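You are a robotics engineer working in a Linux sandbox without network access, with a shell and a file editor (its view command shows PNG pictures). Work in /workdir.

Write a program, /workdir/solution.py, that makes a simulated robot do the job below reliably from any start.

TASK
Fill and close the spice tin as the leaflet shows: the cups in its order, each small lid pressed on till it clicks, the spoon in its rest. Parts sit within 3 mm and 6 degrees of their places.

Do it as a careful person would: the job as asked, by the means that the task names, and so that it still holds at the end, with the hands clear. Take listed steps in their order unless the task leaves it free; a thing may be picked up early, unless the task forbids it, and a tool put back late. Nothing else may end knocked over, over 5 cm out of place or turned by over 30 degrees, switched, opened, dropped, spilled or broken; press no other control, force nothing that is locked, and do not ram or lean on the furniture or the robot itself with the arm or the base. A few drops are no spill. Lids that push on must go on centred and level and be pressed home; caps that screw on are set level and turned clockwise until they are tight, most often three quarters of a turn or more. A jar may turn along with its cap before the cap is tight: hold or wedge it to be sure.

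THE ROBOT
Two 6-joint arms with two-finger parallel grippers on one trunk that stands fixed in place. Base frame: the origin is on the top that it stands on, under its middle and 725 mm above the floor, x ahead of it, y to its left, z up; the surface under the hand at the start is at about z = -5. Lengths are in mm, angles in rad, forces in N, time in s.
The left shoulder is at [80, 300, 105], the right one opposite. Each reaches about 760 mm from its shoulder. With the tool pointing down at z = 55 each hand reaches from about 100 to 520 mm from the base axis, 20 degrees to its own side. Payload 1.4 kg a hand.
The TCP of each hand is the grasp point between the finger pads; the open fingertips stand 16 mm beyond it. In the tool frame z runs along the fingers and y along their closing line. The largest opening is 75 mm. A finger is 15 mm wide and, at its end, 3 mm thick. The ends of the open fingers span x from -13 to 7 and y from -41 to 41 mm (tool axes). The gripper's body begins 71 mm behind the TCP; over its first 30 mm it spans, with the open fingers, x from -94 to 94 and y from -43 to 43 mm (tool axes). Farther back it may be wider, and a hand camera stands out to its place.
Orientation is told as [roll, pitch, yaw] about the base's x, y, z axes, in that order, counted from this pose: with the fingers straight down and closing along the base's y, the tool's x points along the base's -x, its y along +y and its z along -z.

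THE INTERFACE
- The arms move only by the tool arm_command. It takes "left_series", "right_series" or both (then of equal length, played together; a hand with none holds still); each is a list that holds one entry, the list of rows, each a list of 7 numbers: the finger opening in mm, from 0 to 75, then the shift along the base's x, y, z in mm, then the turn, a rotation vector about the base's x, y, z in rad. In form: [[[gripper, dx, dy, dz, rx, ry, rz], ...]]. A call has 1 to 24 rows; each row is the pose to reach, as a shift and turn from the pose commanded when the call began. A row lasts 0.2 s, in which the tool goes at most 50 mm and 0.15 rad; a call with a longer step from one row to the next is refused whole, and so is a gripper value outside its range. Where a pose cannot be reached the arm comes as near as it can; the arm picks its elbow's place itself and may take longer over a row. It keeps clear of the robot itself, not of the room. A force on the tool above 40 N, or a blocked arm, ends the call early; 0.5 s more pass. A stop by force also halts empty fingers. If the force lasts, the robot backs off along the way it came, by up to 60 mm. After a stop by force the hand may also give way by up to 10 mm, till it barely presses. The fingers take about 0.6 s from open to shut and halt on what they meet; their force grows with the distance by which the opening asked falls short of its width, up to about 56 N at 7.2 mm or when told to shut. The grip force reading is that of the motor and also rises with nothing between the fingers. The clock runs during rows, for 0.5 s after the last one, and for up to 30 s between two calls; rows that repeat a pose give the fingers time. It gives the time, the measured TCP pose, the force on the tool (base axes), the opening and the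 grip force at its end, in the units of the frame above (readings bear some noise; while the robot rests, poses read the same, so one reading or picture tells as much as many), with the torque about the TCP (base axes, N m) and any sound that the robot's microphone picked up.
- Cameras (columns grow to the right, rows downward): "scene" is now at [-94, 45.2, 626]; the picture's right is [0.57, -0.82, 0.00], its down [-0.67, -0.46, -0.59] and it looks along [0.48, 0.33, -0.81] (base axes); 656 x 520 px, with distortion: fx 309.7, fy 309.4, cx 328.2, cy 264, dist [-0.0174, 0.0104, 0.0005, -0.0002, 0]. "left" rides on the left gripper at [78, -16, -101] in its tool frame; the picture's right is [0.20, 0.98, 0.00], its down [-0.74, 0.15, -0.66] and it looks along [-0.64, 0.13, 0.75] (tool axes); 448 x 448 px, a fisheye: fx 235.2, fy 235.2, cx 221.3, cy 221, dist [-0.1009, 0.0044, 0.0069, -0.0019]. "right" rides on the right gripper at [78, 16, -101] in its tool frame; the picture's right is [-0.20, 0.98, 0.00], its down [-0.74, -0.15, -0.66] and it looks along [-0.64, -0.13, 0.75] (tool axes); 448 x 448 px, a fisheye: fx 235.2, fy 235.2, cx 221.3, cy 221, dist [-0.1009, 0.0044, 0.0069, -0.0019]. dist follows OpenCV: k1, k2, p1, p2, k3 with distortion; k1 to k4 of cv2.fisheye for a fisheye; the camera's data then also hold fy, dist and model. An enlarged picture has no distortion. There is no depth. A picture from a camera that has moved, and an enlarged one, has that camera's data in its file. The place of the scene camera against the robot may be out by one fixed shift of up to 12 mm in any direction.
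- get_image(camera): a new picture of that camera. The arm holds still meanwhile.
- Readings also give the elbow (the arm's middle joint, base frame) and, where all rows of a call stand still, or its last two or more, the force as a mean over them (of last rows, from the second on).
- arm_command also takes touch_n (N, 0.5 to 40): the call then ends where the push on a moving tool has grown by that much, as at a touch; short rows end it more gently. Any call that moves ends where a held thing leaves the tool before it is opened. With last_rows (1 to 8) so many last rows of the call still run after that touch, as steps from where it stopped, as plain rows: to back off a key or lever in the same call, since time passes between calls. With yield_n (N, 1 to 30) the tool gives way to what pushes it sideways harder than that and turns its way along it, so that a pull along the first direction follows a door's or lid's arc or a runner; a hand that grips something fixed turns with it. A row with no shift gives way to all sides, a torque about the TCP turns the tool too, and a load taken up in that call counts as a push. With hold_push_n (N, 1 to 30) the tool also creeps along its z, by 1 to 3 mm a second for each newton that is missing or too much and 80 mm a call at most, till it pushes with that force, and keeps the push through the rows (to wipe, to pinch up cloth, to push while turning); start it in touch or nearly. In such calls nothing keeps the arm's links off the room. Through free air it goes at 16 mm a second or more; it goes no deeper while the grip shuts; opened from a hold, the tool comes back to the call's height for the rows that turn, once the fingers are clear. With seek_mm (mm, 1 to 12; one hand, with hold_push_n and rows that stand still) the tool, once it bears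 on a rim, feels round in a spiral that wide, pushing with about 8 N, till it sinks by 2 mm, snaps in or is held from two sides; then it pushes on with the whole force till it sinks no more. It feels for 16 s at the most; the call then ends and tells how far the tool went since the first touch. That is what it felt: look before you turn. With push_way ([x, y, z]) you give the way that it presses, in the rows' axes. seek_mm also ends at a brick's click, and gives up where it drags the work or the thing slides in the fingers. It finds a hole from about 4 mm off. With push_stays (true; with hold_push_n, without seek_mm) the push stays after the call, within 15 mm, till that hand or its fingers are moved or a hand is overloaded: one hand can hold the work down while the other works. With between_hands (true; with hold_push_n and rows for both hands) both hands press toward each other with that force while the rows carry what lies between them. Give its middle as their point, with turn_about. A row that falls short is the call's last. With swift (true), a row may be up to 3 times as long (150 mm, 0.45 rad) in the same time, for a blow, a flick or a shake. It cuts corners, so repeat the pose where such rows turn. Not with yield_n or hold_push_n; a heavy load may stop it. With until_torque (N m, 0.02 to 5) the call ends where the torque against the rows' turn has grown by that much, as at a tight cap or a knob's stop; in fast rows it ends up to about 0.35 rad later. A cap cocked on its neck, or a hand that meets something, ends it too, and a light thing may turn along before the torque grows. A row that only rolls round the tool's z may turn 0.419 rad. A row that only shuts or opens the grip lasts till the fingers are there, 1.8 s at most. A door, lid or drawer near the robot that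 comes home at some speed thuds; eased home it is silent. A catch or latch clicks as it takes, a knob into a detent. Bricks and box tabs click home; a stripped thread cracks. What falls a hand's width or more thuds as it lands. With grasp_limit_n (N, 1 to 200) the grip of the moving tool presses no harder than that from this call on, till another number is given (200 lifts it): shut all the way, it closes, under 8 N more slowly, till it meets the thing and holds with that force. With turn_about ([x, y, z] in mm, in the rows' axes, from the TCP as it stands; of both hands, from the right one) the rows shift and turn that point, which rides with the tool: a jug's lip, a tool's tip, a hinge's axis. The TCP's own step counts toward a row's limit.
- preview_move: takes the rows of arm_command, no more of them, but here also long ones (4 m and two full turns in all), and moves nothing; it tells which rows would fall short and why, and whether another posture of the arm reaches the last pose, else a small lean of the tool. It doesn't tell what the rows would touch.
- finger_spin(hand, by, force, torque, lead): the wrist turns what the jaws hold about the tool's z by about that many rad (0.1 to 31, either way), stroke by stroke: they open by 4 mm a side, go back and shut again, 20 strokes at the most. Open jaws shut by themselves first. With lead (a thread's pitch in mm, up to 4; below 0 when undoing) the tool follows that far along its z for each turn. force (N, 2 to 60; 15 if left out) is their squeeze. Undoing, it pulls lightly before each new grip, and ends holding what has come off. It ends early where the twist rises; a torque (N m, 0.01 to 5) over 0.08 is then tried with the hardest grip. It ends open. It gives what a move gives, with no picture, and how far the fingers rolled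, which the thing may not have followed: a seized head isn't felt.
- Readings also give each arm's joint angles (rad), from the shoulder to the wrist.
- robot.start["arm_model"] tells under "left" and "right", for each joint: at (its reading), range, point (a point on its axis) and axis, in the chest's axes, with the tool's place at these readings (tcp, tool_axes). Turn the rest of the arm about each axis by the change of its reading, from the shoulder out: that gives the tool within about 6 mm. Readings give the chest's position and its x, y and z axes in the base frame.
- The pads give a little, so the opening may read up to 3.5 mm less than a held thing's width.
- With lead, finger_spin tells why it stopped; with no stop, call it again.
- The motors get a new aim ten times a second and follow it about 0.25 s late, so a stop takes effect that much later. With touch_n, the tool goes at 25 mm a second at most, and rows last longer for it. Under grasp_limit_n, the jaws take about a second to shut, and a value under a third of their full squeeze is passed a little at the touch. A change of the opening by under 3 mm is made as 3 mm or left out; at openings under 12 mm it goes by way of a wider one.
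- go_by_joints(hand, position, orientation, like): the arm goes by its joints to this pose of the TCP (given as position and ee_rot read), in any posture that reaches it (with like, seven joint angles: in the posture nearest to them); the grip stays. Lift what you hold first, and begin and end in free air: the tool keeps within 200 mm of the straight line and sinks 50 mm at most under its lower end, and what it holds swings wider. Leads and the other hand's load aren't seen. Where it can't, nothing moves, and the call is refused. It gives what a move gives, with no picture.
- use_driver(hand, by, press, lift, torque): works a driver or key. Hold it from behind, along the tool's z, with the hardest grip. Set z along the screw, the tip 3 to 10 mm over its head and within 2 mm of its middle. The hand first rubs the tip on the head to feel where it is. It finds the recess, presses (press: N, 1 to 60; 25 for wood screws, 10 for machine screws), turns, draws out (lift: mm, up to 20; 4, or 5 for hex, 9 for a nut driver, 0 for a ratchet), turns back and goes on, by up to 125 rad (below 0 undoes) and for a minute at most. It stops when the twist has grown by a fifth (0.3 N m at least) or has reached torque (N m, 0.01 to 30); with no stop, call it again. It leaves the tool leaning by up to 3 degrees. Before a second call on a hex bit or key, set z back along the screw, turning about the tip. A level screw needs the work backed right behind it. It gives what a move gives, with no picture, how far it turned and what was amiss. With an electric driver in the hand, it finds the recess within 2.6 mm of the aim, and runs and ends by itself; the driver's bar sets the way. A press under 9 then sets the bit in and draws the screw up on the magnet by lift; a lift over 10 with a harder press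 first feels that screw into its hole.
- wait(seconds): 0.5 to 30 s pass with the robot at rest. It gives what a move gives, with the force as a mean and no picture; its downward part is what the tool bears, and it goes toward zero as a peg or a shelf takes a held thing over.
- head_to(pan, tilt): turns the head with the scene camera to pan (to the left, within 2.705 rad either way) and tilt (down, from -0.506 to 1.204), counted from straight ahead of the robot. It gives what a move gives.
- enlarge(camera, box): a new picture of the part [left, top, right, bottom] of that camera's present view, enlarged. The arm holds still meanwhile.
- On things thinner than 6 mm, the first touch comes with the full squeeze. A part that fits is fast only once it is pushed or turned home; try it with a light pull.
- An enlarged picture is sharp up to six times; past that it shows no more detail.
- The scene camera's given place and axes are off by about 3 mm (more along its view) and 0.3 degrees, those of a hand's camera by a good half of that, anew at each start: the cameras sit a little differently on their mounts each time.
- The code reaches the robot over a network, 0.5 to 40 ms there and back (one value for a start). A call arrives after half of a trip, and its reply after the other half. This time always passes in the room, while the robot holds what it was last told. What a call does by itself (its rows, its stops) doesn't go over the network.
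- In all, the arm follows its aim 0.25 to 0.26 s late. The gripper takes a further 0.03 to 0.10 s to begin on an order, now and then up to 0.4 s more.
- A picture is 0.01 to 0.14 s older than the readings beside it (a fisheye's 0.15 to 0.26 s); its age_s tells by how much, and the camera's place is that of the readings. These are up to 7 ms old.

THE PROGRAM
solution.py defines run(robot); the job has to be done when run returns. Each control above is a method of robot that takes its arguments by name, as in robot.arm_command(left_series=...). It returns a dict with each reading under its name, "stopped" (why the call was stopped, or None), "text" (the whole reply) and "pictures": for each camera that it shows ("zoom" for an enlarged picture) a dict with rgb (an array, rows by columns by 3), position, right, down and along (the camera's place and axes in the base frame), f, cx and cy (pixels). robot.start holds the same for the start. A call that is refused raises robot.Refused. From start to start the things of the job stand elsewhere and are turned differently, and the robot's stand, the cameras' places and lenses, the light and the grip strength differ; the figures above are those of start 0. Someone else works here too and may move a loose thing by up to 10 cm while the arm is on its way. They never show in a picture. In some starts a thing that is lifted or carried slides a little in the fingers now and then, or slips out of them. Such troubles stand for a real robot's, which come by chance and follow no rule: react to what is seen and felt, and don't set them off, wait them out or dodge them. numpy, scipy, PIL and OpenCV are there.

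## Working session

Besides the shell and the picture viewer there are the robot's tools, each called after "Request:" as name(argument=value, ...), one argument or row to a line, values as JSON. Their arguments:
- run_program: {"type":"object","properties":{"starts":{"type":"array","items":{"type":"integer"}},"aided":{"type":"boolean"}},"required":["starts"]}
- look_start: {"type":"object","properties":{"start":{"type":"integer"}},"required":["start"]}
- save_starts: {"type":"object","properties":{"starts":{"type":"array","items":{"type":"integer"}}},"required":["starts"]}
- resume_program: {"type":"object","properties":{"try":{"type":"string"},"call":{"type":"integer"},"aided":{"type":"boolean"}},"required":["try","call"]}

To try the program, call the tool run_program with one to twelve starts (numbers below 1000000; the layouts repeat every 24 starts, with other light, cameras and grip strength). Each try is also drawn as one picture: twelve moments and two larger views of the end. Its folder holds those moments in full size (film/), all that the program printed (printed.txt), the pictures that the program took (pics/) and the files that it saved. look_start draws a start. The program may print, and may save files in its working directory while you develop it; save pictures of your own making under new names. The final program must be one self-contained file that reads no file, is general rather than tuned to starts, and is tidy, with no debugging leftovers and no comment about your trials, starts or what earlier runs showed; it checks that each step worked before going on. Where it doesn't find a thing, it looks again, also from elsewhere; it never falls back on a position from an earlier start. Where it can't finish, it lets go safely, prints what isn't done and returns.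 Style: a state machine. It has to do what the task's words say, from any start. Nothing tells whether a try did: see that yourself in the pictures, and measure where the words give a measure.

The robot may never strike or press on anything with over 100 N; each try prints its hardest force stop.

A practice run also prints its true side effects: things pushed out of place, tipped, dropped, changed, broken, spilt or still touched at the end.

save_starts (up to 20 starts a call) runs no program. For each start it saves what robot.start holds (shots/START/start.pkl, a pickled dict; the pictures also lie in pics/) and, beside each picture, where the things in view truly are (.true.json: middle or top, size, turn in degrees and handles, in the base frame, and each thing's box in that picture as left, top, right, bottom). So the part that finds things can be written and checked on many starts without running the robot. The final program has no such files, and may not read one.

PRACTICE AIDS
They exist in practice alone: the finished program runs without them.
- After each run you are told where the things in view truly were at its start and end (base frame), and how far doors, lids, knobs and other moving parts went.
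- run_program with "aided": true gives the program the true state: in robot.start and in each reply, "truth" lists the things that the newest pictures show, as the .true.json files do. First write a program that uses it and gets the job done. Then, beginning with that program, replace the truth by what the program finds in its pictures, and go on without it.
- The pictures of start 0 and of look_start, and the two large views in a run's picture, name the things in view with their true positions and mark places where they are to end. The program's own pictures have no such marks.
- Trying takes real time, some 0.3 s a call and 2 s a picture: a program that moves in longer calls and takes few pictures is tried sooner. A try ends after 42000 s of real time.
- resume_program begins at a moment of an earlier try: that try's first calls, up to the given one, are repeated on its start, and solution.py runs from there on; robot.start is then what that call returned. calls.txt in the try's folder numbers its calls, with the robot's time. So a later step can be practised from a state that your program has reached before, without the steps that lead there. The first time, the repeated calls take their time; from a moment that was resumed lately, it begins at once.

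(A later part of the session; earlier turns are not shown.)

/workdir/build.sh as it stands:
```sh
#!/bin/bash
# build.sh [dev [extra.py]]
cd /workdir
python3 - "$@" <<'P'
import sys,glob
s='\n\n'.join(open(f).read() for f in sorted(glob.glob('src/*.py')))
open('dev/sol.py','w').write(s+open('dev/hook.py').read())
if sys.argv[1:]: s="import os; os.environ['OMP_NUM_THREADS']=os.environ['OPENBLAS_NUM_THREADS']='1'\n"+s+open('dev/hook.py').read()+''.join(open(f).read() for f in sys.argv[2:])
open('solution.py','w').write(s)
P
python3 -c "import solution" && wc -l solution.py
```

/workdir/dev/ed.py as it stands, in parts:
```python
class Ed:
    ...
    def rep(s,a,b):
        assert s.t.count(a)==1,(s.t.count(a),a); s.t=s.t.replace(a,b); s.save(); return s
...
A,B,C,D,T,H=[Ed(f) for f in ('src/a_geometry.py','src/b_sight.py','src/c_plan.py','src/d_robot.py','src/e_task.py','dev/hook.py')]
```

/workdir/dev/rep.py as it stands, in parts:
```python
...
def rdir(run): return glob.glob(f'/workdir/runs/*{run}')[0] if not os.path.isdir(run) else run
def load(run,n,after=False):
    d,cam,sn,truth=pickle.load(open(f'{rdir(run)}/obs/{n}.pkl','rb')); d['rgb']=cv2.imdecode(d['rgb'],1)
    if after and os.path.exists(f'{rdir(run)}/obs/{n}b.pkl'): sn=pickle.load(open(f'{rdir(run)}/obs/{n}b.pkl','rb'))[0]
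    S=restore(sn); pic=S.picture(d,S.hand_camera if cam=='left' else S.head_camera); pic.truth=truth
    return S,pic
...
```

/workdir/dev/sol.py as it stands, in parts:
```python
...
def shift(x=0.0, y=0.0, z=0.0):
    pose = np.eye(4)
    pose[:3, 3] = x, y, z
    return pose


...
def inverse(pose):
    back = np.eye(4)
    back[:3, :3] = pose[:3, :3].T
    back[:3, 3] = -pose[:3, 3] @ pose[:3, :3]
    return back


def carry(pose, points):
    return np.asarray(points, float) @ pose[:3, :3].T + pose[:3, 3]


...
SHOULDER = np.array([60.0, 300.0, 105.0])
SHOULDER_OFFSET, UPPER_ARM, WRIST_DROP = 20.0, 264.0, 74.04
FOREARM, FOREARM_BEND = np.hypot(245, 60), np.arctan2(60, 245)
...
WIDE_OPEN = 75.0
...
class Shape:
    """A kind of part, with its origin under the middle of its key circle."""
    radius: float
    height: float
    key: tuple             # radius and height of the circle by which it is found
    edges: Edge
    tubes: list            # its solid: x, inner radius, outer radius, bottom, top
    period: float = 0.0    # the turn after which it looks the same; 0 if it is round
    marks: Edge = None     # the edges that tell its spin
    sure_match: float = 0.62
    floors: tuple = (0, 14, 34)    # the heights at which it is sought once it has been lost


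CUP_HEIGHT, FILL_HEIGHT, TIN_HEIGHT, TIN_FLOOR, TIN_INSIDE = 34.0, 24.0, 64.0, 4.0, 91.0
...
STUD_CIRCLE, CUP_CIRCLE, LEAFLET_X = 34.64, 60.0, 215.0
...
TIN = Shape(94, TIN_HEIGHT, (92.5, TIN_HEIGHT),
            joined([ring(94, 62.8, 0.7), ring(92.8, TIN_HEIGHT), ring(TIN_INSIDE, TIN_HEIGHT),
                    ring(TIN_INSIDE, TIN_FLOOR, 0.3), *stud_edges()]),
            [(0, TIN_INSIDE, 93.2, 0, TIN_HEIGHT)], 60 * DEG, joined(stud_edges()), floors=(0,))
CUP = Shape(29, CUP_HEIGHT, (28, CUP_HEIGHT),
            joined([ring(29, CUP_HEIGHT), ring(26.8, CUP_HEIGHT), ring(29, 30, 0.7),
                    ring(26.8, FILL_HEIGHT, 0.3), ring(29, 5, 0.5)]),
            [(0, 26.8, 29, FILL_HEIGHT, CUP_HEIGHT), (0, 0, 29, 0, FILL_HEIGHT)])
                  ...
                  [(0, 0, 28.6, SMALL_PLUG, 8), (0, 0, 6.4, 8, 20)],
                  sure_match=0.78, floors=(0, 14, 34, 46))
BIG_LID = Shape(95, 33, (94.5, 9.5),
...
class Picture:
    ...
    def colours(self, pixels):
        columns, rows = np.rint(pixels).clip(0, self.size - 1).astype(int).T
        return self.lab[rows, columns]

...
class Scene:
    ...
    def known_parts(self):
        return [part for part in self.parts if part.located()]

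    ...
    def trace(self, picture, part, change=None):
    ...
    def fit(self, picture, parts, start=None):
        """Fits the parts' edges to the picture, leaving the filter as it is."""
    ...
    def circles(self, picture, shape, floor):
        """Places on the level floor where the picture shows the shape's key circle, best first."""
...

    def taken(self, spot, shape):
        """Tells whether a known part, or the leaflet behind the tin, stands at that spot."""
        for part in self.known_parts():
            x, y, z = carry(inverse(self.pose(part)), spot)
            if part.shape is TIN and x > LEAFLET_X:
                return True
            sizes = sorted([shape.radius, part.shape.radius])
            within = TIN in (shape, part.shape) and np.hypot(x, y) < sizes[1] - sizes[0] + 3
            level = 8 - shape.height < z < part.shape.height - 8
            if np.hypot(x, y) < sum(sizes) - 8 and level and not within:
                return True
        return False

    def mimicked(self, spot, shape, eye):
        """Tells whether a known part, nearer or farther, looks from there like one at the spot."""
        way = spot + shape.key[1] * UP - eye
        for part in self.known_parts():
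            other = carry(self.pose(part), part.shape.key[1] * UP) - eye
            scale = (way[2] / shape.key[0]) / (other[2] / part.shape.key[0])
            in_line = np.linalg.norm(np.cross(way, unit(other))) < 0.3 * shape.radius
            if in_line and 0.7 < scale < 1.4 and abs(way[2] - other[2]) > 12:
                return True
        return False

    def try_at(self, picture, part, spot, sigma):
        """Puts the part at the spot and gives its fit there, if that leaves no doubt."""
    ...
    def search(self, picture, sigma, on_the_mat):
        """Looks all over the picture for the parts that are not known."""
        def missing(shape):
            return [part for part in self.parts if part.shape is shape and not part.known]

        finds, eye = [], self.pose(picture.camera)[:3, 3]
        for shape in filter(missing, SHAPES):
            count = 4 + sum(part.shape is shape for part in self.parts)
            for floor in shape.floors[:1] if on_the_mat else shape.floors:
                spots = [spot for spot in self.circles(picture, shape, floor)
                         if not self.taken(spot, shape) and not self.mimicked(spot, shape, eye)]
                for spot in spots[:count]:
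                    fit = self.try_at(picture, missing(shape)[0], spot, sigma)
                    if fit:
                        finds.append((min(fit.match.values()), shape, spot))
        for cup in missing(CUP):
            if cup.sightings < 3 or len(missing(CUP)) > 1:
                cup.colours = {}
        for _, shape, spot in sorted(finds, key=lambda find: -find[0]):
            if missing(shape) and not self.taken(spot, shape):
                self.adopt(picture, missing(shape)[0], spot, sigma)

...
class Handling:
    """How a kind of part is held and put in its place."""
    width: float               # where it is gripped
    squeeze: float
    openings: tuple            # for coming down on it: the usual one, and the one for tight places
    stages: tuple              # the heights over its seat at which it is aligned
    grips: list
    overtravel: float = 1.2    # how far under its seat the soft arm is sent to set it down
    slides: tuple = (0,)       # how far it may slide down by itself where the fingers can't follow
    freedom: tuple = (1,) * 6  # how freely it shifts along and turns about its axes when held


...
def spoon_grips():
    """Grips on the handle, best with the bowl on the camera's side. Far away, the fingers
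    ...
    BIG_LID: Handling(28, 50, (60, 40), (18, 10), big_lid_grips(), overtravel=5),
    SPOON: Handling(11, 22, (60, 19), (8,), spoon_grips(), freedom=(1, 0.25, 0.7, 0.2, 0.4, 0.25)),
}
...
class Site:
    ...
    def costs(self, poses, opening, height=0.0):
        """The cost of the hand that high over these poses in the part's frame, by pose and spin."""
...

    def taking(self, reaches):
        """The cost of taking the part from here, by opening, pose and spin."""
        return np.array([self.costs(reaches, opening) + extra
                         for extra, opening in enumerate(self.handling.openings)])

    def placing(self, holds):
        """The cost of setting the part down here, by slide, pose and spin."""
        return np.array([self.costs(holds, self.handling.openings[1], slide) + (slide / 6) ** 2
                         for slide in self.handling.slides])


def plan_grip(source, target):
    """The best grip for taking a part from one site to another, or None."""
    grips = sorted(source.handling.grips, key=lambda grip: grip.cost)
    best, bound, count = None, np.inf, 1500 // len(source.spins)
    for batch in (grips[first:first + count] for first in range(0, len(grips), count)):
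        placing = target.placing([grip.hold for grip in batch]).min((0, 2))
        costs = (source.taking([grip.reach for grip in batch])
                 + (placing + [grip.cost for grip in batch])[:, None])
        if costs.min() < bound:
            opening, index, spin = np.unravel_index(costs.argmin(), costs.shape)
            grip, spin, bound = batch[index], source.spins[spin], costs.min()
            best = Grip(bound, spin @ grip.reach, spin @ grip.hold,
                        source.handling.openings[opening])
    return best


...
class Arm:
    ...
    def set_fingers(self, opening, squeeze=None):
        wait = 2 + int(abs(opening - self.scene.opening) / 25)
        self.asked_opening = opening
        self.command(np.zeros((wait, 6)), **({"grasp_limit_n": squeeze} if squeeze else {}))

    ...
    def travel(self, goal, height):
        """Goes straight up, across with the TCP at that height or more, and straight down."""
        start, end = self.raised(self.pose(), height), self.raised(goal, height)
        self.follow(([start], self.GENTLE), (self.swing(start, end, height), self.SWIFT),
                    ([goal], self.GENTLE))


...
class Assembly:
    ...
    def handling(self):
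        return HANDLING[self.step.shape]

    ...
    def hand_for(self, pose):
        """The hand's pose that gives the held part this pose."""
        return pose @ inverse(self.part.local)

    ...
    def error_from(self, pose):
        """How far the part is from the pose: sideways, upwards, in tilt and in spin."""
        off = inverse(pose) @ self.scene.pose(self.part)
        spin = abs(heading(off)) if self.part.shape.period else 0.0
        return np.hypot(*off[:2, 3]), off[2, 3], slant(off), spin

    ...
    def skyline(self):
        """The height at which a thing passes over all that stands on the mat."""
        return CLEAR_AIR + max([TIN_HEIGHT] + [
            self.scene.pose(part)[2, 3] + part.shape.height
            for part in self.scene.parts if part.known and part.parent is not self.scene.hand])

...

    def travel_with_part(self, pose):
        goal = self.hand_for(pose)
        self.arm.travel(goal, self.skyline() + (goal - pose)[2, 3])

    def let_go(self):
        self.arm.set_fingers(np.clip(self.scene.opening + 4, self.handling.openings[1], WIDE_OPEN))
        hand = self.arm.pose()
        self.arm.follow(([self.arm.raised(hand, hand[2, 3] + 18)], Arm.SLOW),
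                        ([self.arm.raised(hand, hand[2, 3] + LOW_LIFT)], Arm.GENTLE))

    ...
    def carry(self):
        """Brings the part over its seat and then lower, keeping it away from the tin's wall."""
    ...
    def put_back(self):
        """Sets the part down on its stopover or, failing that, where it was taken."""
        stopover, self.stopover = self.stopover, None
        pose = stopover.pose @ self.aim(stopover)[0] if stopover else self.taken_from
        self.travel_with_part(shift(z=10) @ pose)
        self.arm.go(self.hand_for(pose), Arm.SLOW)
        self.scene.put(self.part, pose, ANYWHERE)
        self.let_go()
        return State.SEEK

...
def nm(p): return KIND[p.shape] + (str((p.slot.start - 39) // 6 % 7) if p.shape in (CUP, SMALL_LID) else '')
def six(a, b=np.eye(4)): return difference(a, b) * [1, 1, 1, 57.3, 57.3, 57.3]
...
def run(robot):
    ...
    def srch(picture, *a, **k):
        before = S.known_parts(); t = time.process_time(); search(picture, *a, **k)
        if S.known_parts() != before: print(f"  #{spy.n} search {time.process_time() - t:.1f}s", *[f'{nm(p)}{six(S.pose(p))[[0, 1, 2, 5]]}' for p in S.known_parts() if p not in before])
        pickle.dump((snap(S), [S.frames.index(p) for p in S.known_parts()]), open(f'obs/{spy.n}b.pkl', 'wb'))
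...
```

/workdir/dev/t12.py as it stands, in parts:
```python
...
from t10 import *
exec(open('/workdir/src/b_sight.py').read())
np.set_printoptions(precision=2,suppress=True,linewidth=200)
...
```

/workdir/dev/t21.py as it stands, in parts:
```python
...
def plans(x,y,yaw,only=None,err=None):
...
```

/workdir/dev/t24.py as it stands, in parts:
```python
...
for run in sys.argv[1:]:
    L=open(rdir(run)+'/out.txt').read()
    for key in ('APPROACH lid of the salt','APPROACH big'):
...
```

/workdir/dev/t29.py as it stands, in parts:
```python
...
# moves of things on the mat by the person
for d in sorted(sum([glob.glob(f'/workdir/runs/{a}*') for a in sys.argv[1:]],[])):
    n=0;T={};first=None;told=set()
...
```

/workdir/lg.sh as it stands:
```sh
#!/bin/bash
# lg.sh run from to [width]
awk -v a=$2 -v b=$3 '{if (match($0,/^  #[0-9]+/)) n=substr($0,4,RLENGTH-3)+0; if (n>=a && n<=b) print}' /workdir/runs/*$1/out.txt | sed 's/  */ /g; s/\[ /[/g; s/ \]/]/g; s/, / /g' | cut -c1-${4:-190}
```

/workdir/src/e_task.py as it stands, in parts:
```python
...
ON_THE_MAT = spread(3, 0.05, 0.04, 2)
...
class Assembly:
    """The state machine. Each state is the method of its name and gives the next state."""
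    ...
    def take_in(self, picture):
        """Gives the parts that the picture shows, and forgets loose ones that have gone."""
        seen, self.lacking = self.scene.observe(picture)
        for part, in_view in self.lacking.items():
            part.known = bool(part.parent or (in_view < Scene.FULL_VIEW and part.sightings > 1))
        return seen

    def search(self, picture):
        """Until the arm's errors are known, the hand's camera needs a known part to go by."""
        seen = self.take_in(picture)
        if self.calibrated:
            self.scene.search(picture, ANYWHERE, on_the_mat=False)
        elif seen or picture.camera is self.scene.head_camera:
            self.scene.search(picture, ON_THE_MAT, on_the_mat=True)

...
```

View /workdir/pics/a.png

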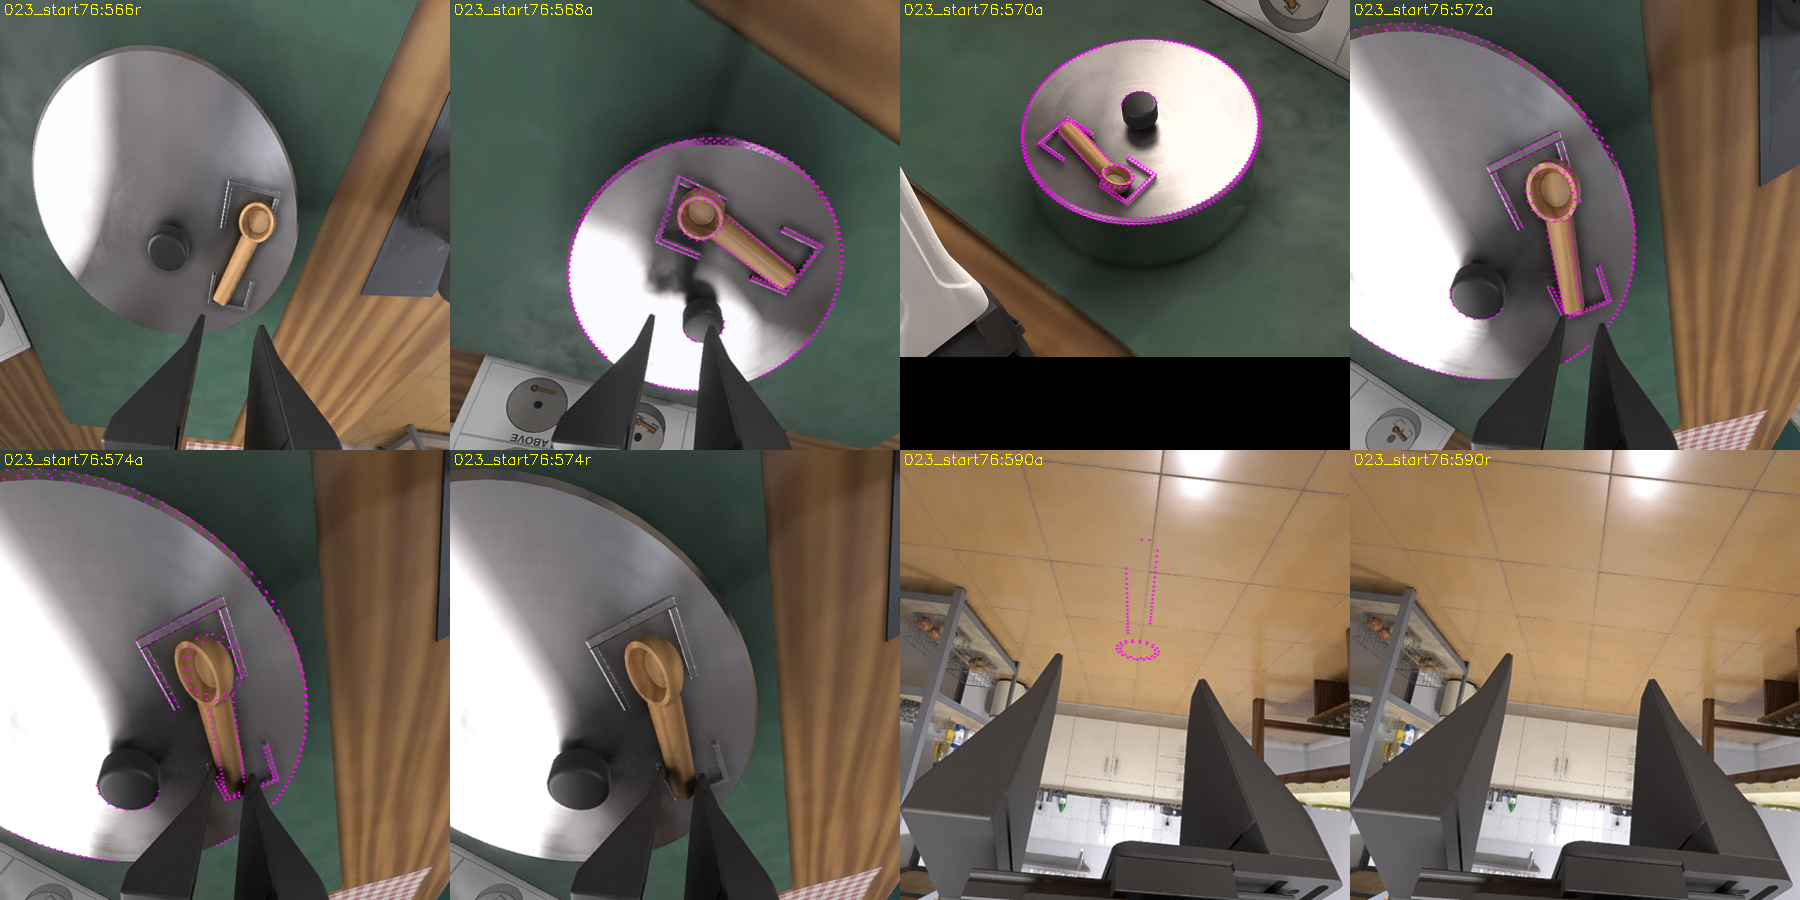

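```bash
cd /workdir/dev && cat ed.py && python3 - <<'P'
from ed import *
s=open('/workdir/src/b_sight.py').read()
a=s.index('    def taken(self, spot, shape):'); b=s.index('    def mimicked(')
s=s[:a]+'''    def could_lie(self, spot, shape):
        """Tells whether such a part could lie at the spot: on something, in nothing, within
        reach and short of the leaflet behind the tin."""
        hollow = TIN_INSIDE if shape is TIN else -np.inf
        lowest = highest = 0.0
        for part in self.known_parts():
            pose = self.pose(part)
            if part.shape is TIN and carry(inverse(pose), spot)[0] > LEAFLET_X:
                return False
            if pose[2, 3] > spot[2] + shape.height - 8:
                continue
            for x, inner, outer, _, height in part.shape.tubes:
                top = carry(pose, (x, 0, height))
                apart = np.linalg.norm((top - spot)[:2])
                overlap = min(shape.radius + outer - apart, apart + shape.radius - inner,
                              apart + outer - hollow)
                lowest = max(lowest, top[2] * (overlap > 8))
                highest = max(highest, top[2] * (overlap > 0))
        return lowest - 5 < spot[2] < highest + 8 and np.linalg.norm(spot - SHOULDER) < REACH

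'''+s[b:]
open('/workdir/src/b_sight.py','w').write(s)
P
python3 - <<'P'
from ed import *
B.rep("if not self.taken(spot, shape) and not self.mimicked(spot, shape, eye)]","if self.could_lie(spot, shape) and not self.mimicked(spot, shape, eye)]")
B.rep("if missing(shape) and not self.taken(spot, shape):","if missing(shape) and self.could_lie(spot, shape):")
B.rep("if cup.sightings < 3 or len(missing(CUP)) > 1:","if sum(map(len, cup.colours.values())) < 3 or len(missing(CUP)) > 1:")
A.rep("SHOULDER_OFFSET, UPPER_ARM, WRIST_DROP = 20.0, 264.0, 74.04","SHOULDER_OFFSET, UPPER_ARM, WRIST_DROP, REACH = 20.0, 264.0, 74.04, 740.0")
A.rep("floors: tuple = (0, 14, 34)","floors: tuple = (0, 14, 36)")
A.rep("floors=(0, 14, 34, 46)","floors=(0, 14, 36, 46)")
C.rep("openings: tuple            # for coming down on it: the usual one, and the one for tight places","openings: tuple            # for coming down on it, from the usual one to the tightest")
C.rep("SPOON: Handling(11, 22, (60, 19), (8,), spoon_grips(), freedom=(1, 0.25, 0.7, 0.2, 0.4, 0.25)),","SPOON: Handling(11, 22, (60, 30, 19), (8,), spoon_grips(),\n                    freedom=(1, 0.25, 0.7, 0.2, 0.4, 0.25)),")
C.rep('''    def taking(self, reaches):
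        """The cost of taking the part from here, by opening, pose and spin."""
        return np.array([self.costs(reaches, opening) + extra
                         for extra, opening in enumerate(self.handling.openings)])
''','''    def taking(self, grips):
        """The cost of taking the part from here, by opening, grip and spin. Fingers that come
        down askew need the widest opening."""
        narrowing = np.array([[1 if np.allclose(grip.reach, grip.hold) else 30] for grip in grips])
        return np.array([self.costs([grip.reach for grip in grips], opening) + rank * narrowing
                         for rank, opening in enumerate(self.handling.openings)])
''')
C.rep('''        costs = (source.taking([grip.reach for grip in batch])
                 + (placing + [grip.cost for grip in batch])[:, None])''','''        costs = source.taking(batch) + (placing + [grip.cost for grip in batch])[:, None]''')
C.rep("self.handling.openings[1], slide","self.handling.openings[-1], slide")
T.rep("self.arm.set_fingers(np.clip(self.scene.opening + 4, self.handling.openings[1], WIDE_OPEN))","self.arm.set_fingers(np.clip(self.scene.opening + 4, self.handling.openings[-1], WIDE_OPEN))")
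T.rep('''    def travel_with_part(self, pose):
        goal = self.hand_for(pose)
        self.arm.travel(goal, self.skyline() + (goal - pose)[2, 3])''','''    def travel_with_part(self, pose, spare=0.0):
        goal = self.hand_for(pose)
        self.arm.travel(goal, self.skyline() + spare + (goal - pose)[2, 3])''')
T.rep('''        self.travel_with_part(shift(z=10) @ pose)
''','''        if self.error_from(pose)[0] > 10 or stopover:
            self.travel_with_part(shift(z=10) @ pose, spare=25)
''')
P
cd /workdir; grep -rn "\.taking(\|\.taken(" dev/*.py src/*.py | grep -v "^dev/sol.py"; cat dev/t21.py; ./build.sh dev; ls dev
```

```text
class Ed:
    def __init__(s,f): s.f='/workdir/'+f; s.t=open(s.f).read()
    def rep(s,a,b):
        assert s.t.count(a)==1,(s.t.count(a),a); s.t=s.t.replace(a,b); s.save(); return s
    def cut(s,a,b,new):
        i=s.t.index(a); j=s.t.index(b,i) if b else len(s.t); s.t=s.t[:i]+new+s.t[j:]; s.save(); return s
    def save(s): open(s.f,'w').write(s.t)
A,B,C,D,T,H=[Ed(f) for f in ('src/a_geometry.py','src/b_sight.py','src/c_plan.py','src/d_robot.py','src/e_task.py','dev/hook.py')]
dev/e34.py:87:                         if not self.taken(spot, shape) and not self.mimicked(spot, shape, eye)]
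dev/e34.py:96:            if missing(shape) and not self.taken(spot, shape):
dev/t18.py:5:    sp=[s for s in S.circles(pic,CUP,0) if not S.taken(s,CUP)]
src/c_plan.py:185:        costs = source.taking(batch) + (placing + [grip.cost for grip in batch])[:, None]
from rep import *
def make(x,y,yaw,err=None):
    A=Assembly.__new__(Assembly); S=A.scene=blank(); A.tin=S.parts[0]; A.steps=leaflet(A.tin); A.spin=np.eye(4)
    if err is not None: S.arm_errors=err
    S.joints=np.array([0,.4,1.3,1.3,1.57,0]); M=shift(x,y)@turn(z=yaw*DEG); K=dict(geo.KIT,spoon=(12,405))
    names=['tin','white','black','red','yellow','pink','brown','green']+sorted([k for k in K if k[0]=='l'],key=lambda k:np.hypot(*K[k]))+['big','spoon']
    for p,k in zip(S.parts,names):
        p.local=M@shift(*K[k]); p.known=True
        if p.shape is SPOON: p.local=p.local@shift(29)
    return A
def plans(x,y,yaw,only=None,err=None):
    A=make(x,y,yaw,err)
    for i,(st,p) in enumerate(zip(A.steps,A.scene.parts[1:])):
        A.step=st; st.part=p
        if only is None or i in only:
            t=time.time(); pl,so=plan_route(Site(A.scene,p,p.local),A.target())
            if so:
                print('   stopover',round(pl.cost,1),'lean',round(slant(pl.hold)/DEG),'skew %.0f'%(wrapped(heading(pl.reach)-heading(pl.hold))/DEG),six(so.pose)); p.local=so.pose; pl=plan_grip(so,A.target())
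            print(x,y,yaw,i,*(['NONE'] if pl is None else ['%.1f'%pl.cost,'lean',round(slant(pl.hold)/DEG),carry(turn(z=-heading(pl.hold))@pl.hold,TIP*UP)[::2].round(),'skew %.0f'%((heading(pl.reach)-heading(pl.hold))/DEG) if i==15 else '',*describe(A,pl.hold),'src %.2f'%joint_margin(A.scene.read_joints(shift(z=48)@p.local@pl.reach))]),'%.0fs'%(time.time()-t))
        p.parent,p.local=st.on.part,st.seat
if __name__=='__main__':
    for L in ((268,364,-1),(286,302,-12),(375,360,-8)): plans(*L,only=range(1,7))
1713 solution.py
__pycache__
basic.py
crop.py
e30.py
e31.py
e32.py
e33.py
e34.py
e35.py
ed.py
ev.py
fit.py
fit1.pkl
geo.py
hook.py
o_cal.py
o_f.py
o_k.py
o_skip.py
rec.pkl
rep.py
sol.py
t1.py
t10.py
t11.py
t12.py
t13.py
t14.py
t15.py
t16.py
t17.py
t18.py
t19.py
t2.py
t20.py
t21.py
t22.py
t23.py
t24.py
t25.py
t26.py
t27.py
t28.py
t29.py
t3.py
t30.py
t4.py
t5.py
t6.py
t7.py
t8.py
t9.py
t9b.py
```

```bash
cd /workdir/dev && export OMP_NUM_THREADS=1 && cat > t31.py <<'P'
from rep import *
import re
def one(run,n):
    S,pic=load(run,n); A=Assembly.__new__(Assembly); A.scene=S
    txt=open(rdir(run)+'/out.txt').read(); first=int(re.findall(r'#(\d+)',txt[:txt.index('CHOOSE')])[-1])
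    A.calibrated=n>first; before=[p for p in S.parts if p.known]; A.search(pic)
    old=re.findall(rf'#{n} search \S+ (.*)',txt)
    new=[f'{nm(p)}{six(S.pose(p))[[0, 1, 2, 5]]}' for p in S.parts if p.known and p not in before]
    o=len(re.findall(r'\[',old[0])) if old else 0
    return o,new,old
if __name__=='__main__':
  for a in sys.argv[1:]:
    if ':' in a:
        run,ns=a.split(':')
        for n in ns.split(','): print(run,n,*one(run,int(n)))
    else:
        for d in sorted(glob.glob(f'/workdir/runs/{a}*')):
            c=0
            for n in re.findall(r'#(\d+) search',open(d+'/out.txt').read()):
                o,new,old=one(d,int(n)); c+=1
                if o!=len(new): print(d[-12:],n,new,old)
            print(d[-12:],c,flush=True)
P
python3 t31.py 023_start76:577,578,580,588,670,765 023_start77:141,150,154; (timeout 500 python3 t31.py 021_start5 > /tmp/a.txt &  timeout 500 python3 t31.py 021_start7 021_start3 023_start74 023_start75 > /tmp/b.txt; wait); cat /tmp/a.txt /tmp/b.txt | sed 's/  */ /g' | cut -c1-400
```

```text
023_start76 577 0 ['S[ 234.7  301.9   71.9 -113.2]'] []
023_start76 578 0 [] []
023_start76 580 0 [] []
023_start76 588 1 [] ['S[-66.6 785.1  69.5 171.2]']
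023_start76 670 1 [] ['S[ 317.3 1018.3   -0.2  -15.6]']
023_start76 765 1 [] ['S[ 494.6  705.7   68.9 -101.4]']
023_start77 141 1 ['c4[ 272.3  384.3   35.3 -108.3]'] ['c4[ 273.4  385.4   33.7 -108.3]']
023_start77 150 1 [] ['c4[ 169.2  568.7   33.6 -108.1]']
023_start77 154 1 [] ['c4[ 398.   629.9   34.  -108. ]']
/021_start50 6
/021_start51 6
/021_start52 4
/021_start53 6
/021_start54 5
/021_start55 5
/021_start56 6
/021_start57 9 [] ['c3[302.5 597.5 0. -0. ]']
/021_start57 7
/021_start59 7
/021_start72 4
/021_start73 26 [] ['T[359.2 307. -0. -12.9]']
/021_start73 6
/021_start30 7
/023_start74 306 ['T[319. 286.5 -0.9 -12.5]'] ['T[319. 286.5 -0.8 -12.5] c0[262.1 268.5 3.7 -32.4] c1[332.7 345.4 3.6 47.3] c2[274.6 327. 3.6 -86.5] c3[305.9 228.4 3.9 3.4] c4[ 363.3 245.3 3.7 -107.7] c5[318.7 286.5 3.6 -67.5] c6[376.4 304.6 3.7 -57.6] l0[318.2 286.3 32.7 72.4]']
/023_start74 530 ['T[317.2 285.8 -0.8 -11.3]'] ['T[317.2 285.8 -0.8 -11.3] c0[261. 266.7 3.6 -28.9] c1[329.9 344.6 3.7 52. ] c2[272.5 325.9 3.7 -80.5] c3[303.5 228. 3.8 4.5] c4[ 360.6 244.8 3.9 -106.2] c5[316.9 285.6 3.7 -66.2] c6[374.7 304.5 3.9 -57.2] l0[316.2 285.5 32.9 73.5] l1[375. 304.6 32.8 67.9] l2[329.8 344.8 32.7 13. ] l3[360.5 244.8 32.9 34. ] l4[260.6 267. 32.9 25.9] l5[303.8 228. 32.8
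/023_start74 10
/023_start75 492 ['T[288.3 371.6 0.3 -7.6]'] ['T[288.3 371.6 0.3 -7.6] c0[234.6 349.5 5.1 -12.1] c1[295.9 430.6 5.4 47.1] c2[241.1 407.2 5. -92.4] c3[288.3 370.9 5. -58.2] c4[343.2 394.2 5.3 -62.3] c5[279.8 312.9 4.8 -54.2] c6[ 334.4 334.6 4.9 -107.4] l0[288.3 370.6 34.3 86.5] l1[296. 430.5 34.6 -32.9] l2[342.8 394.4 34.8 62.9] l3[279.8 312.9 33.9 61.1] l4[334.5 334.7 34.4 72.7] l5[241.1 407.3 34.
/023_start75 8
```

```bash
cd /workdir/dev && export OMP_NUM_THREADS=1 && cat > t32.py <<'P'
from rep import *
for run,n,shape,spot in (('021_start57',9,CUP,(302.5,597.5,0)),('021_start73',26,TIN,(359.2,307,0))):
    S,pic=load(run,n); A=Assembly.__new__(Assembly); A.scene=S; A.take_in(pic)
    print(S.could_lie(np.array(spot),shape), [(nm(p),six(S.pose(p))[:3]) for p in S.known_parts()])
    sp=S.circles(pic,shape,0); d=np.linalg.norm(sp-spot,axis=1); ok=[s for s in sp if S.could_lie(s,shape)]
    print(d.argmin(),d.min(),[round(np.linalg.norm(s-spot)) for s in ok])
    p=[p for p in S.parts if p.shape is shape and not p.known][0]
    for k in range(8):
        S.try_at(pic,p,sp[d.argmin()],ON_THE_MAT); print(round(S.trace(pic,p).in_view,2),round(S.fit(pic,[p]).match[p],2),end='; ')
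    print()
P
python3 t32.py; cd ..; ./lg.sh 021_start73 1 45 170
```

```text
True [('T', array([262.9, 279.1,   0. ])), ('c0', array([193. , 444.2,   0. ])), ('c1', array([278.1, 431.7,   0. ])), ('c2', array([290.2, 514.7,   0. ])), ('l0', array([214.4, 134.7,   0. ])), ('l1', array([202.2,  51.4,   0. ])), ('l2', array([145. , 144.9,   0. ])), ('l3', array([190. , -31.9,   0. ])), ('l4', array([132.8,  61.7,   0. ])), ('l5', array([120.5, -21.6,   0. ])), ('l6', array([ 108.3, -104.9,    0. ])), ('B', array([325. , -33.6,  -0. ]))]
1 1.72550883555345 [2, 31]
0.53 0.82; 0.53 0.82; 0.53 0.82; 0.53 0.82; 0.53 0.82; 0.53 0.82; 0.53 0.82; 0.53 0.82; 
True [('c0', array([339.1, 491.9,  -0. ])), ('c1', array([255. , 510.1,  -0. ])), ('c2', array([356.7, 573.7,   0. ])), ('c3', array([374.4, 655.5,  -0. ])), ('c4', array([308. , 755.4,  -0. ])), ('c5', array([290.4, 673.8,   0. ])), ('c6', array([272.6, 591.9,   0. ])), ('l0', array([255.8, 200.1,   0. ])), ('l1', array([187.2, 215. ,  -0. ])), ('l2', array([238. , 117.8,   0. ])), ('l3', array([169.4, 132.8,  -0. ])), ('l4', array([220.2,  35.6,   0. ])), ('l5', array([151.6,  50.5,   0. ])), ('l6', array([133.8, -31.8,   0. ])), ('B', array([354.8,  24.6,  -0. ])), ('S', array([437.2, 727.5,  -0. ]))]
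0 0.8331137906244656 [1, 171]
0.86 0.82; 0.86 0.82; 0.86 0.82; 0.86 0.82; 0.86 0.82; 0.86 0.82; 0.86 0.82; 0.86 0.82; 
 #3 t5 15r g75 [51.6 -52.7 -2.2 5.1 -7.3 74.7] p [138.2 588.8 130.1] F [0.1 2.4 0.8] o 75.0 
 #4 S 
 #4 search 4.9s T[311.9 340.2 -0. -12.3] c0[337.1 491.1 -0. -0.] c1[253.1 509.5 0. -0.] c2[354.6 572.8 0. -0.] l0[254.2 199.5 0. 0.] l1[185.6 214.4 0. 0.] l2[236.6 117.2 
 #5 S l0:100 l1:100 l2:100 T:65 
 #5 search 1.6s l3[167.7 132. 0. 0.] l4[218.6 34.6 0. -0.] B[353.1 23.7 -0. -11.3]
 #6 S T:69 l0:100 l1:100 l2:100 l3:100 l4:100 B:87 
 #6 search 0.9s l5[151.5 50.4 0. 0.] l6[133.8 -32. 0. -0.]
 #7 S l0:100 l1:100 l2:100 l3:100 l4:100 l5:100 l6:100 B:82 
 #8 S T:79 c0:90 c1:83 c2:76 
 #8 search 0.5s c3[374.1 655.2 -0. -0.]
 #9 S c0:95 c1:85 c2:85 c3:79 
 #10 S T:93 c0:92 c1:85 c2:88 c3:78 
 #11 L 
 #12 t20 18r g75 [289. -387.4 -0.1 1. -2. -90.1] p [425.8 203.1 129.5] F [-0.2 0.4 -0.6] o 75.0 
 #13 S c1:79 c3:83 l0:99 l1:100 l2:97 c2:58 MISS T 
 #14 S l0:100 l1:100 l2:97 l3:100 l4:100 B:88 
 #15 S l0:100 l1:100 l2:98 l3:100 l4:100 l5:100 l6:100 B:88 MISS T 
 #16 S l0:100 l1:100 l2:97 l3:99 l4:100 l5:100 l6:100 B:82 
 #17 S c1:80 c3:83 c2:56 
 #17 search 1.0s c4[307.5 755.1 -0. 0.] c5[290. 673.5 0. 0.] c6[272.3 591.7 0. 0.] S[436.6 727.2 -0. -12.3]
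 #18 L B:94 
 #19 t29 19r g75 [-172.4 -95.7 -23.8 -10.1 -3.6 -103.8] p [255.0 106.2 106.0] F [1.3 -0.9 0.8] o 75.0 
 #20 L l2:96 l3:100 l4:98 l5:95 l6:85 B:81 
 #21 t32 14r g75 [10.9 -89.3 5.3 17.2 1.7 64.2] p [265.2 16.2 111.5] F [-2.0 3.0 -1.4] o 75.0 
 #22 L l2:100 l4:95 l5:100 l6:93 B:86 
 #23 t36 17r g75 [12.2 136.4 -1.1 -0.2 -22.6 88.9] p [277.4 153.1 110.4] F [0.4 -0.5 1.0] o 75.0 
 #24 L l0:98 l1:91 B:97 MISS T 
 #25 t39 11r g75 [35.2 166.2 46.1 -10.5 23.5 -28.5] p [313.2 320.4 156.2] F [-2.5 -0.5 -0.7] o 75.0 
 #26 L c0:80 c1:89 c2:73 l0:100 MISS T 
 #26 search 0.4s T[359.2 307. -0. -12.9]
 #27 t43 11r g75 [-71.8 147.1 -16.1 0.3 0.2 39.3] p [240.2 466.3 140.0] F [1.3 1.3 0.7] o 75.0 
 #28 L T:65 c0:88 c1:85 c2:79 c3:81 c5:88 c6:70 S:86 
 #29 t46 13r g75 [14.7 94.5 -19.1 7.1 -1.1 54.9] p [256.0 561.8 120.5] F [-1.5 -1.4 -0.5] o 75.0 
 #30 L c0:91 c1:98 c2:88 c3:78 c5:70 c6:74 S:93 
 #31 t50 16r g75 [19.6 90.8 15.5 7. -6.7 -79.4] p [275.0 652.1 135.5] F [1.2 1.4 1.2] o 75.0 
 #32 L c2:94 c3:89 c4:65 c5:87 c6:93 S:88 
 colours [33. 8. 16.] [28. 2. 5.] [67. 13. 15.] [61. -13. 33.] [43. 41. 32.] [92. -0. 7.] [63. 11. 57.] arm [0.1 0.6 0.2 -2.1 0.1 -1. -9.8 2.1 -9.1 -0.1 -1.2 -0. 0.4 -0. 
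CHOOSE cpu18
APPROACH salt cup cpu18
 #33 t62 14r g75 [20.5 13.1 -56. -3.3 5.9 49.5] p [295.5 665.5 80.8] F [1.1 1.9 0.9] o 75.0 
 #34 L c2:96 c3:92 c4:74 c5:89 c6:100 S:98 hand[-5.6 -2.1 -37.3 0.1 0. 0.3]
 plan lean 8 tip [1.4 0. 14.6] open 75.0 yaw 70 skew 0
GRASP salt cup cpu26
 #35 t63 5r g75 [1.5 -0.4 -33.7 0. 0. 0.3] p [296.8 664.0 47.1] F [1.1 1.8 0.0] o 75.0 
 #36 L c3:94 c4:77 c5:89 c6:100 hand[0.3 -1. -4.1 0. -0.1 -0.2]
 #37 t65 3r g75 [1.2 0.5 -3.6 0.2 0. -0.2] p [298.2 664.8 44.7] F [-0.3 0.2 1.5] o 75.0 
 #38 L c3:92 c4:79 c5:90 c6:100 hand[-0.6 0.4 -1.8 -0.1 0.2 -0.]
 #39 t66 3r g75 [-0.6 -0.2 -1.4 -0.3 -0. -0.] p [297.2 664.8 41.8] F [-0.7 0.2 0.5] o 75.0 
 #40 L c3:93 c4:76 c5:87 c6:100 hand[0.5 0.3 0.9 -0.2 0.1 -0.1]
 #41 t67 3r g75 [-0.1 0.4 1.5 -0.1 -0.1 -0.1] p [297.3 665.4 43.9] F [-1.7 -2.4 -0.1] o 75.0 
 #42 L c3:92 c4:75 c5:90 c6:100 hand[-0.5 0.5 -0.9 -0.2 0.2 -0.1]
 #43 t70 5r g0 [0. 0. 0. 0. 0. 0.] p [297.5 665.8 43.9] F [-1.9 -2.2 0.1] o 57.1 
 #44 t72 5r g0 [0.1 -0.2 12. 0. 0. -0.] p [297.7 665.3 55.7] F [-3.6 -4.5 -1.9] o 57.1 
 #45 L c2:97 c3:89 c4:78 c6:100 S:95 c5:86 seat[-68.1 366.4 8.5 -0.3 0.1 12.8] hand[-0.9 0.1 -0.2 -0.1 0.3 0.]
CARRY salt cup cpu27
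```

```bash
cd /workdir
cd dev && export OMP_NUM_THREADS=1 && (timeout 570 python3 -c "
from t21 import *
for L in ((400,390,-15),(245,240,2)): plans(*L,only=[0,1,2,3,4,5,6,9,12,13,14,15])" > /tmp/a.txt & timeout 570 python3 -c "
from t21 import *
for L in ((400,245,-15),(245,395,2)): plans(*L,only=[0,1,2,3,4,5,6,9,12,13,14,15])" > /tmp/b.txt; wait); cat /tmp/a.txt /tmp/b.txt | sed 's/  */ /g'; grep -n "KIT" geo.py | cut -c1-600
```

```text
400 390 -15 0 1.8 lean 28 [ 4. 16.] cost 0.0 yaw 15 slide 0 gap 37.9 own 121 margin 0.80 src 0.30 7s
400 390 -15 1 2.1 lean 28 [-3. 16.] cost 0.3 yaw 75 slide 0 gap 8.2 own 231 margin 0.53 src 0.88 10s
400 390 -15 2 5.1 lean 44 [ 4. 25.] cost 1.8 yaw -5 slide 4 gap 3.6 own 172 margin 1.09 src 0.25 7s
400 390 -15 3 4.7 lean 32 [ 1. 24.] cost 1.9 yaw -60 slide 4 gap 3.7 own 240 margin 0.37 src 0.91 10s
400 390 -15 4 9.5 lean 20 [ 2. 26.] cost 6.4 yaw 70 slide 10 gap 3.7 own 187 margin 0.36 src 0.17 9s
400 390 -15 5 5.8 lean 0 [ 1. 24.] cost 2.5 yaw -5 slide 7 gap 4.5 own 105 margin 0.22 src 0.15 12s
400 390 -15 6 12.4 lean 36 [ 2. 27.] cost 8.9 yaw 105 slide 13 gap 2.5 own 197 margin 0.21 src 0.29 10s
400 390 -15 9 0.1 lean 12 [-1. 10.] cost 0.0 yaw 15 slide 0 gap 10.1 own 198 margin 0.36 src 0.62 0s
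400 390 -15 12 0.1 lean 4 [-1. 10.] cost 0.0 yaw 30 slide 0 gap 12.8 own 103 margin 0.35 src 0.48 0s
400 390 -15 13 0.0 lean 8 [-1. 10.] cost 0.0 yaw 30 slide 0 gap 12.2 own 122 margin 0.40 src 0.53 0s
400 390 -15 14 0.1 lean 15 [-1. 16.] cost 0.0 yaw -5 slide 0 gap 72.8 own 136 margin 0.49 src 0.47 0s
400 390 -15 15 NONE 11s
245 240 2 0 1.3 lean 0 [ 1. 14.] cost 0.0 yaw -3 slide 0 gap 24.0 own 19 margin 0.28 src 0.39 9s
245 240 2 1 3.1 lean 0 [ 2. 19.] cost 1.1 yaw -88 slide 0 gap 10.1 own 58 margin 0.22 src 0.29 5s
245 240 2 2 4.5 lean 32 [ 1. 24.] cost 1.7 yaw 17 slide 4 gap 3.7 own 39 margin 0.67 src 0.97 9s
245 240 2 3 4.6 lean 32 [ 1. 24.] cost 1.7 yaw -43 slide 4 gap 3.7 own 23 margin 0.71 src 0.57 10s
245 240 2 4 4.8 lean 32 [ 1. 24.] cost 2.0 yaw -103 slide 4 gap 3.7 own 84 margin 0.28 src 0.66 11s
245 240 2 5 5.1 lean 0 [ 1. 24.] cost 2.5 yaw 12 slide 7 gap 4.5 own 43 margin 0.20 src 0.36 9s
245 240 2 6 23.9 lean 4 [ 3. 24.] cost 20.5 yaw -68 slide 13 gap 1.6 own 0 margin 0.18 src 0.39 5s
245 240 2 9 0.1 lean 12 [-1. 10.] cost 0.1 yaw 12 slide 0 gap 8.4 own 44 margin 0.47 src 0.59 0s
245 240 2 12 0.1 lean 4 [-1. 10.] cost 0.1 yaw -3 slide 0 gap 12.6 own 14 margin 0.30 src 0.31 0s
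245 240 2 13 0.9 lean 12 [-1. 10.] cost 0.8 yaw 72 slide 0 gap 12.0 own 12 margin 0.15 src 0.24 0s
245 240 2 14 0.1 lean 15 [-1. 16.] cost 0.1 yaw -68 slide 0 gap 72.8 own 35 margin 0.36 src 0.38 0s
245 240 2 15 5.5 lean 5 [-33. 2.] skew 0 cost 3.2 yaw -88 slide 0 gap 2.9 own 17 margin 0.16 src 0.35 0s
400 245 -15 0 1.3 lean 8 [-1. 15.] cost 0.0 yaw -10 slide 0 gap 30.5 own 139 margin 0.36 src 0.28 10s
400 245 -15 1 2.3 lean 28 [-3. 16.] cost 0.4 yaw 75 slide 0 gap 8.2 own 219 margin 0.32 src 0.88 10s
400 245 -15 2 4.5 lean 32 [ 1. 24.] cost 1.7 yaw -0 slide 4 gap 3.7 own 165 margin 0.86 src 0.73 8s
400 245 -15 3 4.6 lean 32 [ 1. 24.] cost 1.8 yaw -60 slide 4 gap 3.7 own 197 margin 0.62 src 0.99 11s
400 245 -15 4 5.9 lean 0 [ 1. 24.] cost 2.7 yaw 55 slide 7 gap 4.5 own 219 margin 0.19 src 0.17 11s
400 245 -15 5 5.2 lean 0 [ 1. 24.] cost 2.4 yaw -5 slide 7 gap 4.5 own 108 margin 0.22 src 0.19 12s
400 245 -15 6 9.0 lean 16 [-3. 25.] cost 5.8 yaw -45 slide 7 gap 3.2 own 106 margin 0.43 src 0.24 10s
400 245 -15 9 0.1 lean 12 [-1. 10.] cost 0.1 yaw 15 slide 0 gap 10.1 own 203 margin 0.37 src 0.55 0s
400 245 -15 12 0.1 lean 4 [-1. 10.] cost 0.0 yaw -20 slide 0 gap 12.6 own 92 margin 0.35 src 0.35 0s
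400 245 -15 13 0.0 lean 8 [-1. 10.] cost 0.0 yaw -10 slide 0 gap 11.0 own 92 margin 0.42 src 0.28 0s
400 245 -15 14 0.3 lean 25 [-1. 17.] cost 0.0 yaw -25 slide 0 gap 72.7 own 113 margin 0.71 src 0.33 0s
 stopover 4.3 lean 35 skew 10 [302.5 74.4 0. 0. 0. 45. ]
400 245 -15 15 3.6 lean 0 [31. 2.] skew 0 cost 3.0 yaw 75 slide 0 gap 3.0 own 167 margin 0.22 src 0.42 14s
245 395 2 0 1.3 lean 8 [ 1. 15.] cost 0.0 yaw 42 slide 0 gap 29.2 own 18 margin 0.38 src 0.32 9s
245 395 2 1 2.2 lean 28 [-3. 16.] cost 0.3 yaw 92 slide 0 gap 8.2 own 86 margin 0.49 src 0.76 10s
245 395 2 2 4.5 lean 32 [ 1. 24.] cost 1.7 yaw 17 slide 4 gap 3.7 own 31 margin 0.77 src 0.76 8s
245 395 2 3 4.7 lean 32 [ 1. 24.] cost 1.9 yaw -43 slide 4 gap 3.7 own 97 margin 0.43 src 0.93 12s
245 395 2 4 5.2 lean 0 [ 1. 24.] cost 2.6 yaw 72 slide 7 gap 4.5 own 69 margin 0.22 src 0.19 10s
245 395 2 5 10.1 lean 0 [ 2. 24.] cost 7.5 yaw 62 slide 13 gap 3.0 own 17 margin 0.19 src 0.32 8s
245 395 2 6 8.4 lean 8 [-5. 25.] cost 5.2 yaw -28 slide 10 gap 4.8 own 49 margin 0.22 src 0.20 8s
245 395 2 9 0.1 lean 12 [-1. 10.] cost 0.0 yaw 32 slide 0 gap 10.1 own 56 margin 0.49 src 0.58 0s
245 395 2 12 0.1 lean 8 [-1. 10.] cost 0.1 yaw 67 slide 0 gap 11.0 own 21 margin 0.29 src 0.55 0s
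245 395 2 13 0.1 lean 8 [-1. 10.] cost 0.1 yaw 72 slide 0 gap 11.2 own 20 margin 0.36 src 0.52 0s
245 395 2 14 0.1 lean 15 [-1. 16.] cost 0.1 yaw -18 slide 0 gap 72.8 own 34 margin 0.40 src 0.60 0s
 stopover 4.1 lean 35 skew 10 [188.4 583.1 0. 0. 0. -18. ]
245 395 2 15 3.5 lean 5 [31. 2.] skew 0 cost 3.0 yaw 92 slide 0 gap 2.9 own 37 margin 0.20 src 0.43 11s
31:KIT={'tin':(0,0),'black':(-93,153),'yellow':(-93,237),'white':(-93,321),'red':(-93,405),'brown':(-7,153),'pink':(-7,237),'green':(-7,321),'big':(107,-300),
35:    A=np.array([KIT[NM[t['name']]] for t in truth if t['name'] in NM],float); B=np.array([t['centre'][:2] for t in truth if t['name'] in NM])
38:    return c,yaw,{k:c+rz(yaw)@[*v,0] for k,v in KIT.items()}
```

```bash
cd /workdir/dev && export OMP_NUM_THREADS=1 && (timeout 570 python3 -c "
from t21 import *
for L in ((380,375,-15),(388,380,-15),(394,386,-15)): plans(*L,only=[15])" > /tmp/a.txt & timeout 570 python3 -c "
from t21 import *
for L in ((258,250,1),(258,250,-14),(258,300,1),(258,300,-14)): plans(*L,only=[4,5,6,15])" > /tmp/b.txt; wait); cat /tmp/a.txt /tmp/b.txt | sed 's/  */ /g'
```

```text
 stopover 11.9 lean 45 skew 40 [380.9 571.5 0. 0. 0. -35. ]
380 375 -15 15 3.5 lean 5 [31. 2.] skew 0 cost 3.0 yaw 75 slide 0 gap 2.9 own 158 margin 0.26 src 0.27 11s
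 stopover 13.9 lean 45 skew 40 [388.9 576.5 0. 0. 0. -35. ]
388 380 -15 15 3.5 lean 5 [31. 2.] skew 0 cost 3.0 yaw 75 slide 0 gap 2.9 own 167 margin 0.26 src 0.25 11s
 stopover 17.6 lean 45 skew 50 [394.9 582.5 0. 0. 0. -35. ]
394 386 -15 15 3.6 lean 5 [31. 2.] skew 0 cost 3.0 yaw 75 slide 0 gap 2.9 own 175 margin 0.26 src 0.23 11s
258 250 1 4 4.9 lean 32 [ 1. 24.] cost 2.1 yaw -104 slide 4 gap 3.7 own 95 margin 0.25 src 0.70 10s
258 250 1 5 5.1 lean 0 [ 1. 24.] cost 2.5 yaw 11 slide 7 gap 4.5 own 37 margin 0.21 src 0.37 8s
258 250 1 6 13.8 lean 0 [ 3. 24.] cost 9.5 yaw -64 slide 13 gap 3.0 own 9 margin 0.18 src 0.28 6s
258 250 1 15 5.3 lean 0 [31. 2.] skew -10 cost 4.1 yaw 91 slide 0 gap 3.0 own 20 margin 0.10 src 0.24 0s
258 250 -14 4 5.3 lean 0 [ 1. 24.] cost 2.7 yaw 56 slide 7 gap 4.5 own 88 margin 0.23 src 0.31 10s
258 250 -14 5 6.4 lean 0 [-4. 22.] cost 4.3 yaw 6 slide 7 gap 3.5 own 10 margin 0.20 src 0.37 8s
258 250 -14 6 10.2 lean 4 [-1. 24.] cost 7.6 yaw -59 slide 13 gap 3.1 own 17 margin 0.20 src 0.29 6s
258 250 -14 15 4.7 lean 0 [31. 2.] skew -10 cost 3.5 yaw 76 slide 0 gap 3.0 own 27 margin 0.13 src 0.20 0s
258 300 1 4 5.3 lean 0 [ 1. 24.] cost 2.7 yaw 71 slide 7 gap 4.5 own 83 margin 0.22 src 0.32 9s
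258 300 1 5 6.5 lean 0 [-4. 22.] cost 4.4 yaw 21 slide 7 gap 3.5 own 10 margin 0.20 src 0.37 8s
258 300 1 6 10.3 lean 0 [ 0. 24.] cost 7.7 yaw -49 slide 13 gap 3.0 own 19 margin 0.17 src 0.20 6s
258 300 1 15 4.9 lean 0 [31. 2.] skew -10 cost 3.6 yaw 91 slide 0 gap 3.0 own 21 margin 0.12 src 0.21 0s
258 300 -14 4 5.2 lean 0 [ 1. 24.] cost 2.6 yaw 56 slide 7 gap 4.5 own 68 margin 0.22 src 0.27 9s
258 300 -14 5 10.2 lean 0 [ 1. 24.] cost 7.6 yaw 36 slide 13 gap 3.0 own 20 margin 0.18 src 0.35 7s
258 300 -14 6 8.3 lean 8 [-5. 25.] cost 5.1 yaw -44 slide 10 gap 4.8 own 27 margin 0.21 src 0.32 7s
258 300 -14 15 6.8 lean 0 [55. 2.] skew 0 cost 3.0 yaw 76 slide 0 gap 3.0 own 36 margin 0.17 src 0.08 11s
```

```bash
cd /workdir && python3 - <<'P'
import re
s=open('dev/o_f.py').read()
s=re.sub(r" 76: .*\n"," 76: [('ALIGN','spoon','drop',25,0)],\n",s)
s=re.sub(r" 77: .*\n"," 77: [('ALIGN','lid of the chilli cup','drop',30,0),('ALIGN','lid of the fennel cup','drop',30,0)],\n",s)
open('dev/o_f.py','w').write(s)
P
./build.sh dev dev/o_f.py
```

```text
1729 solution.py
```

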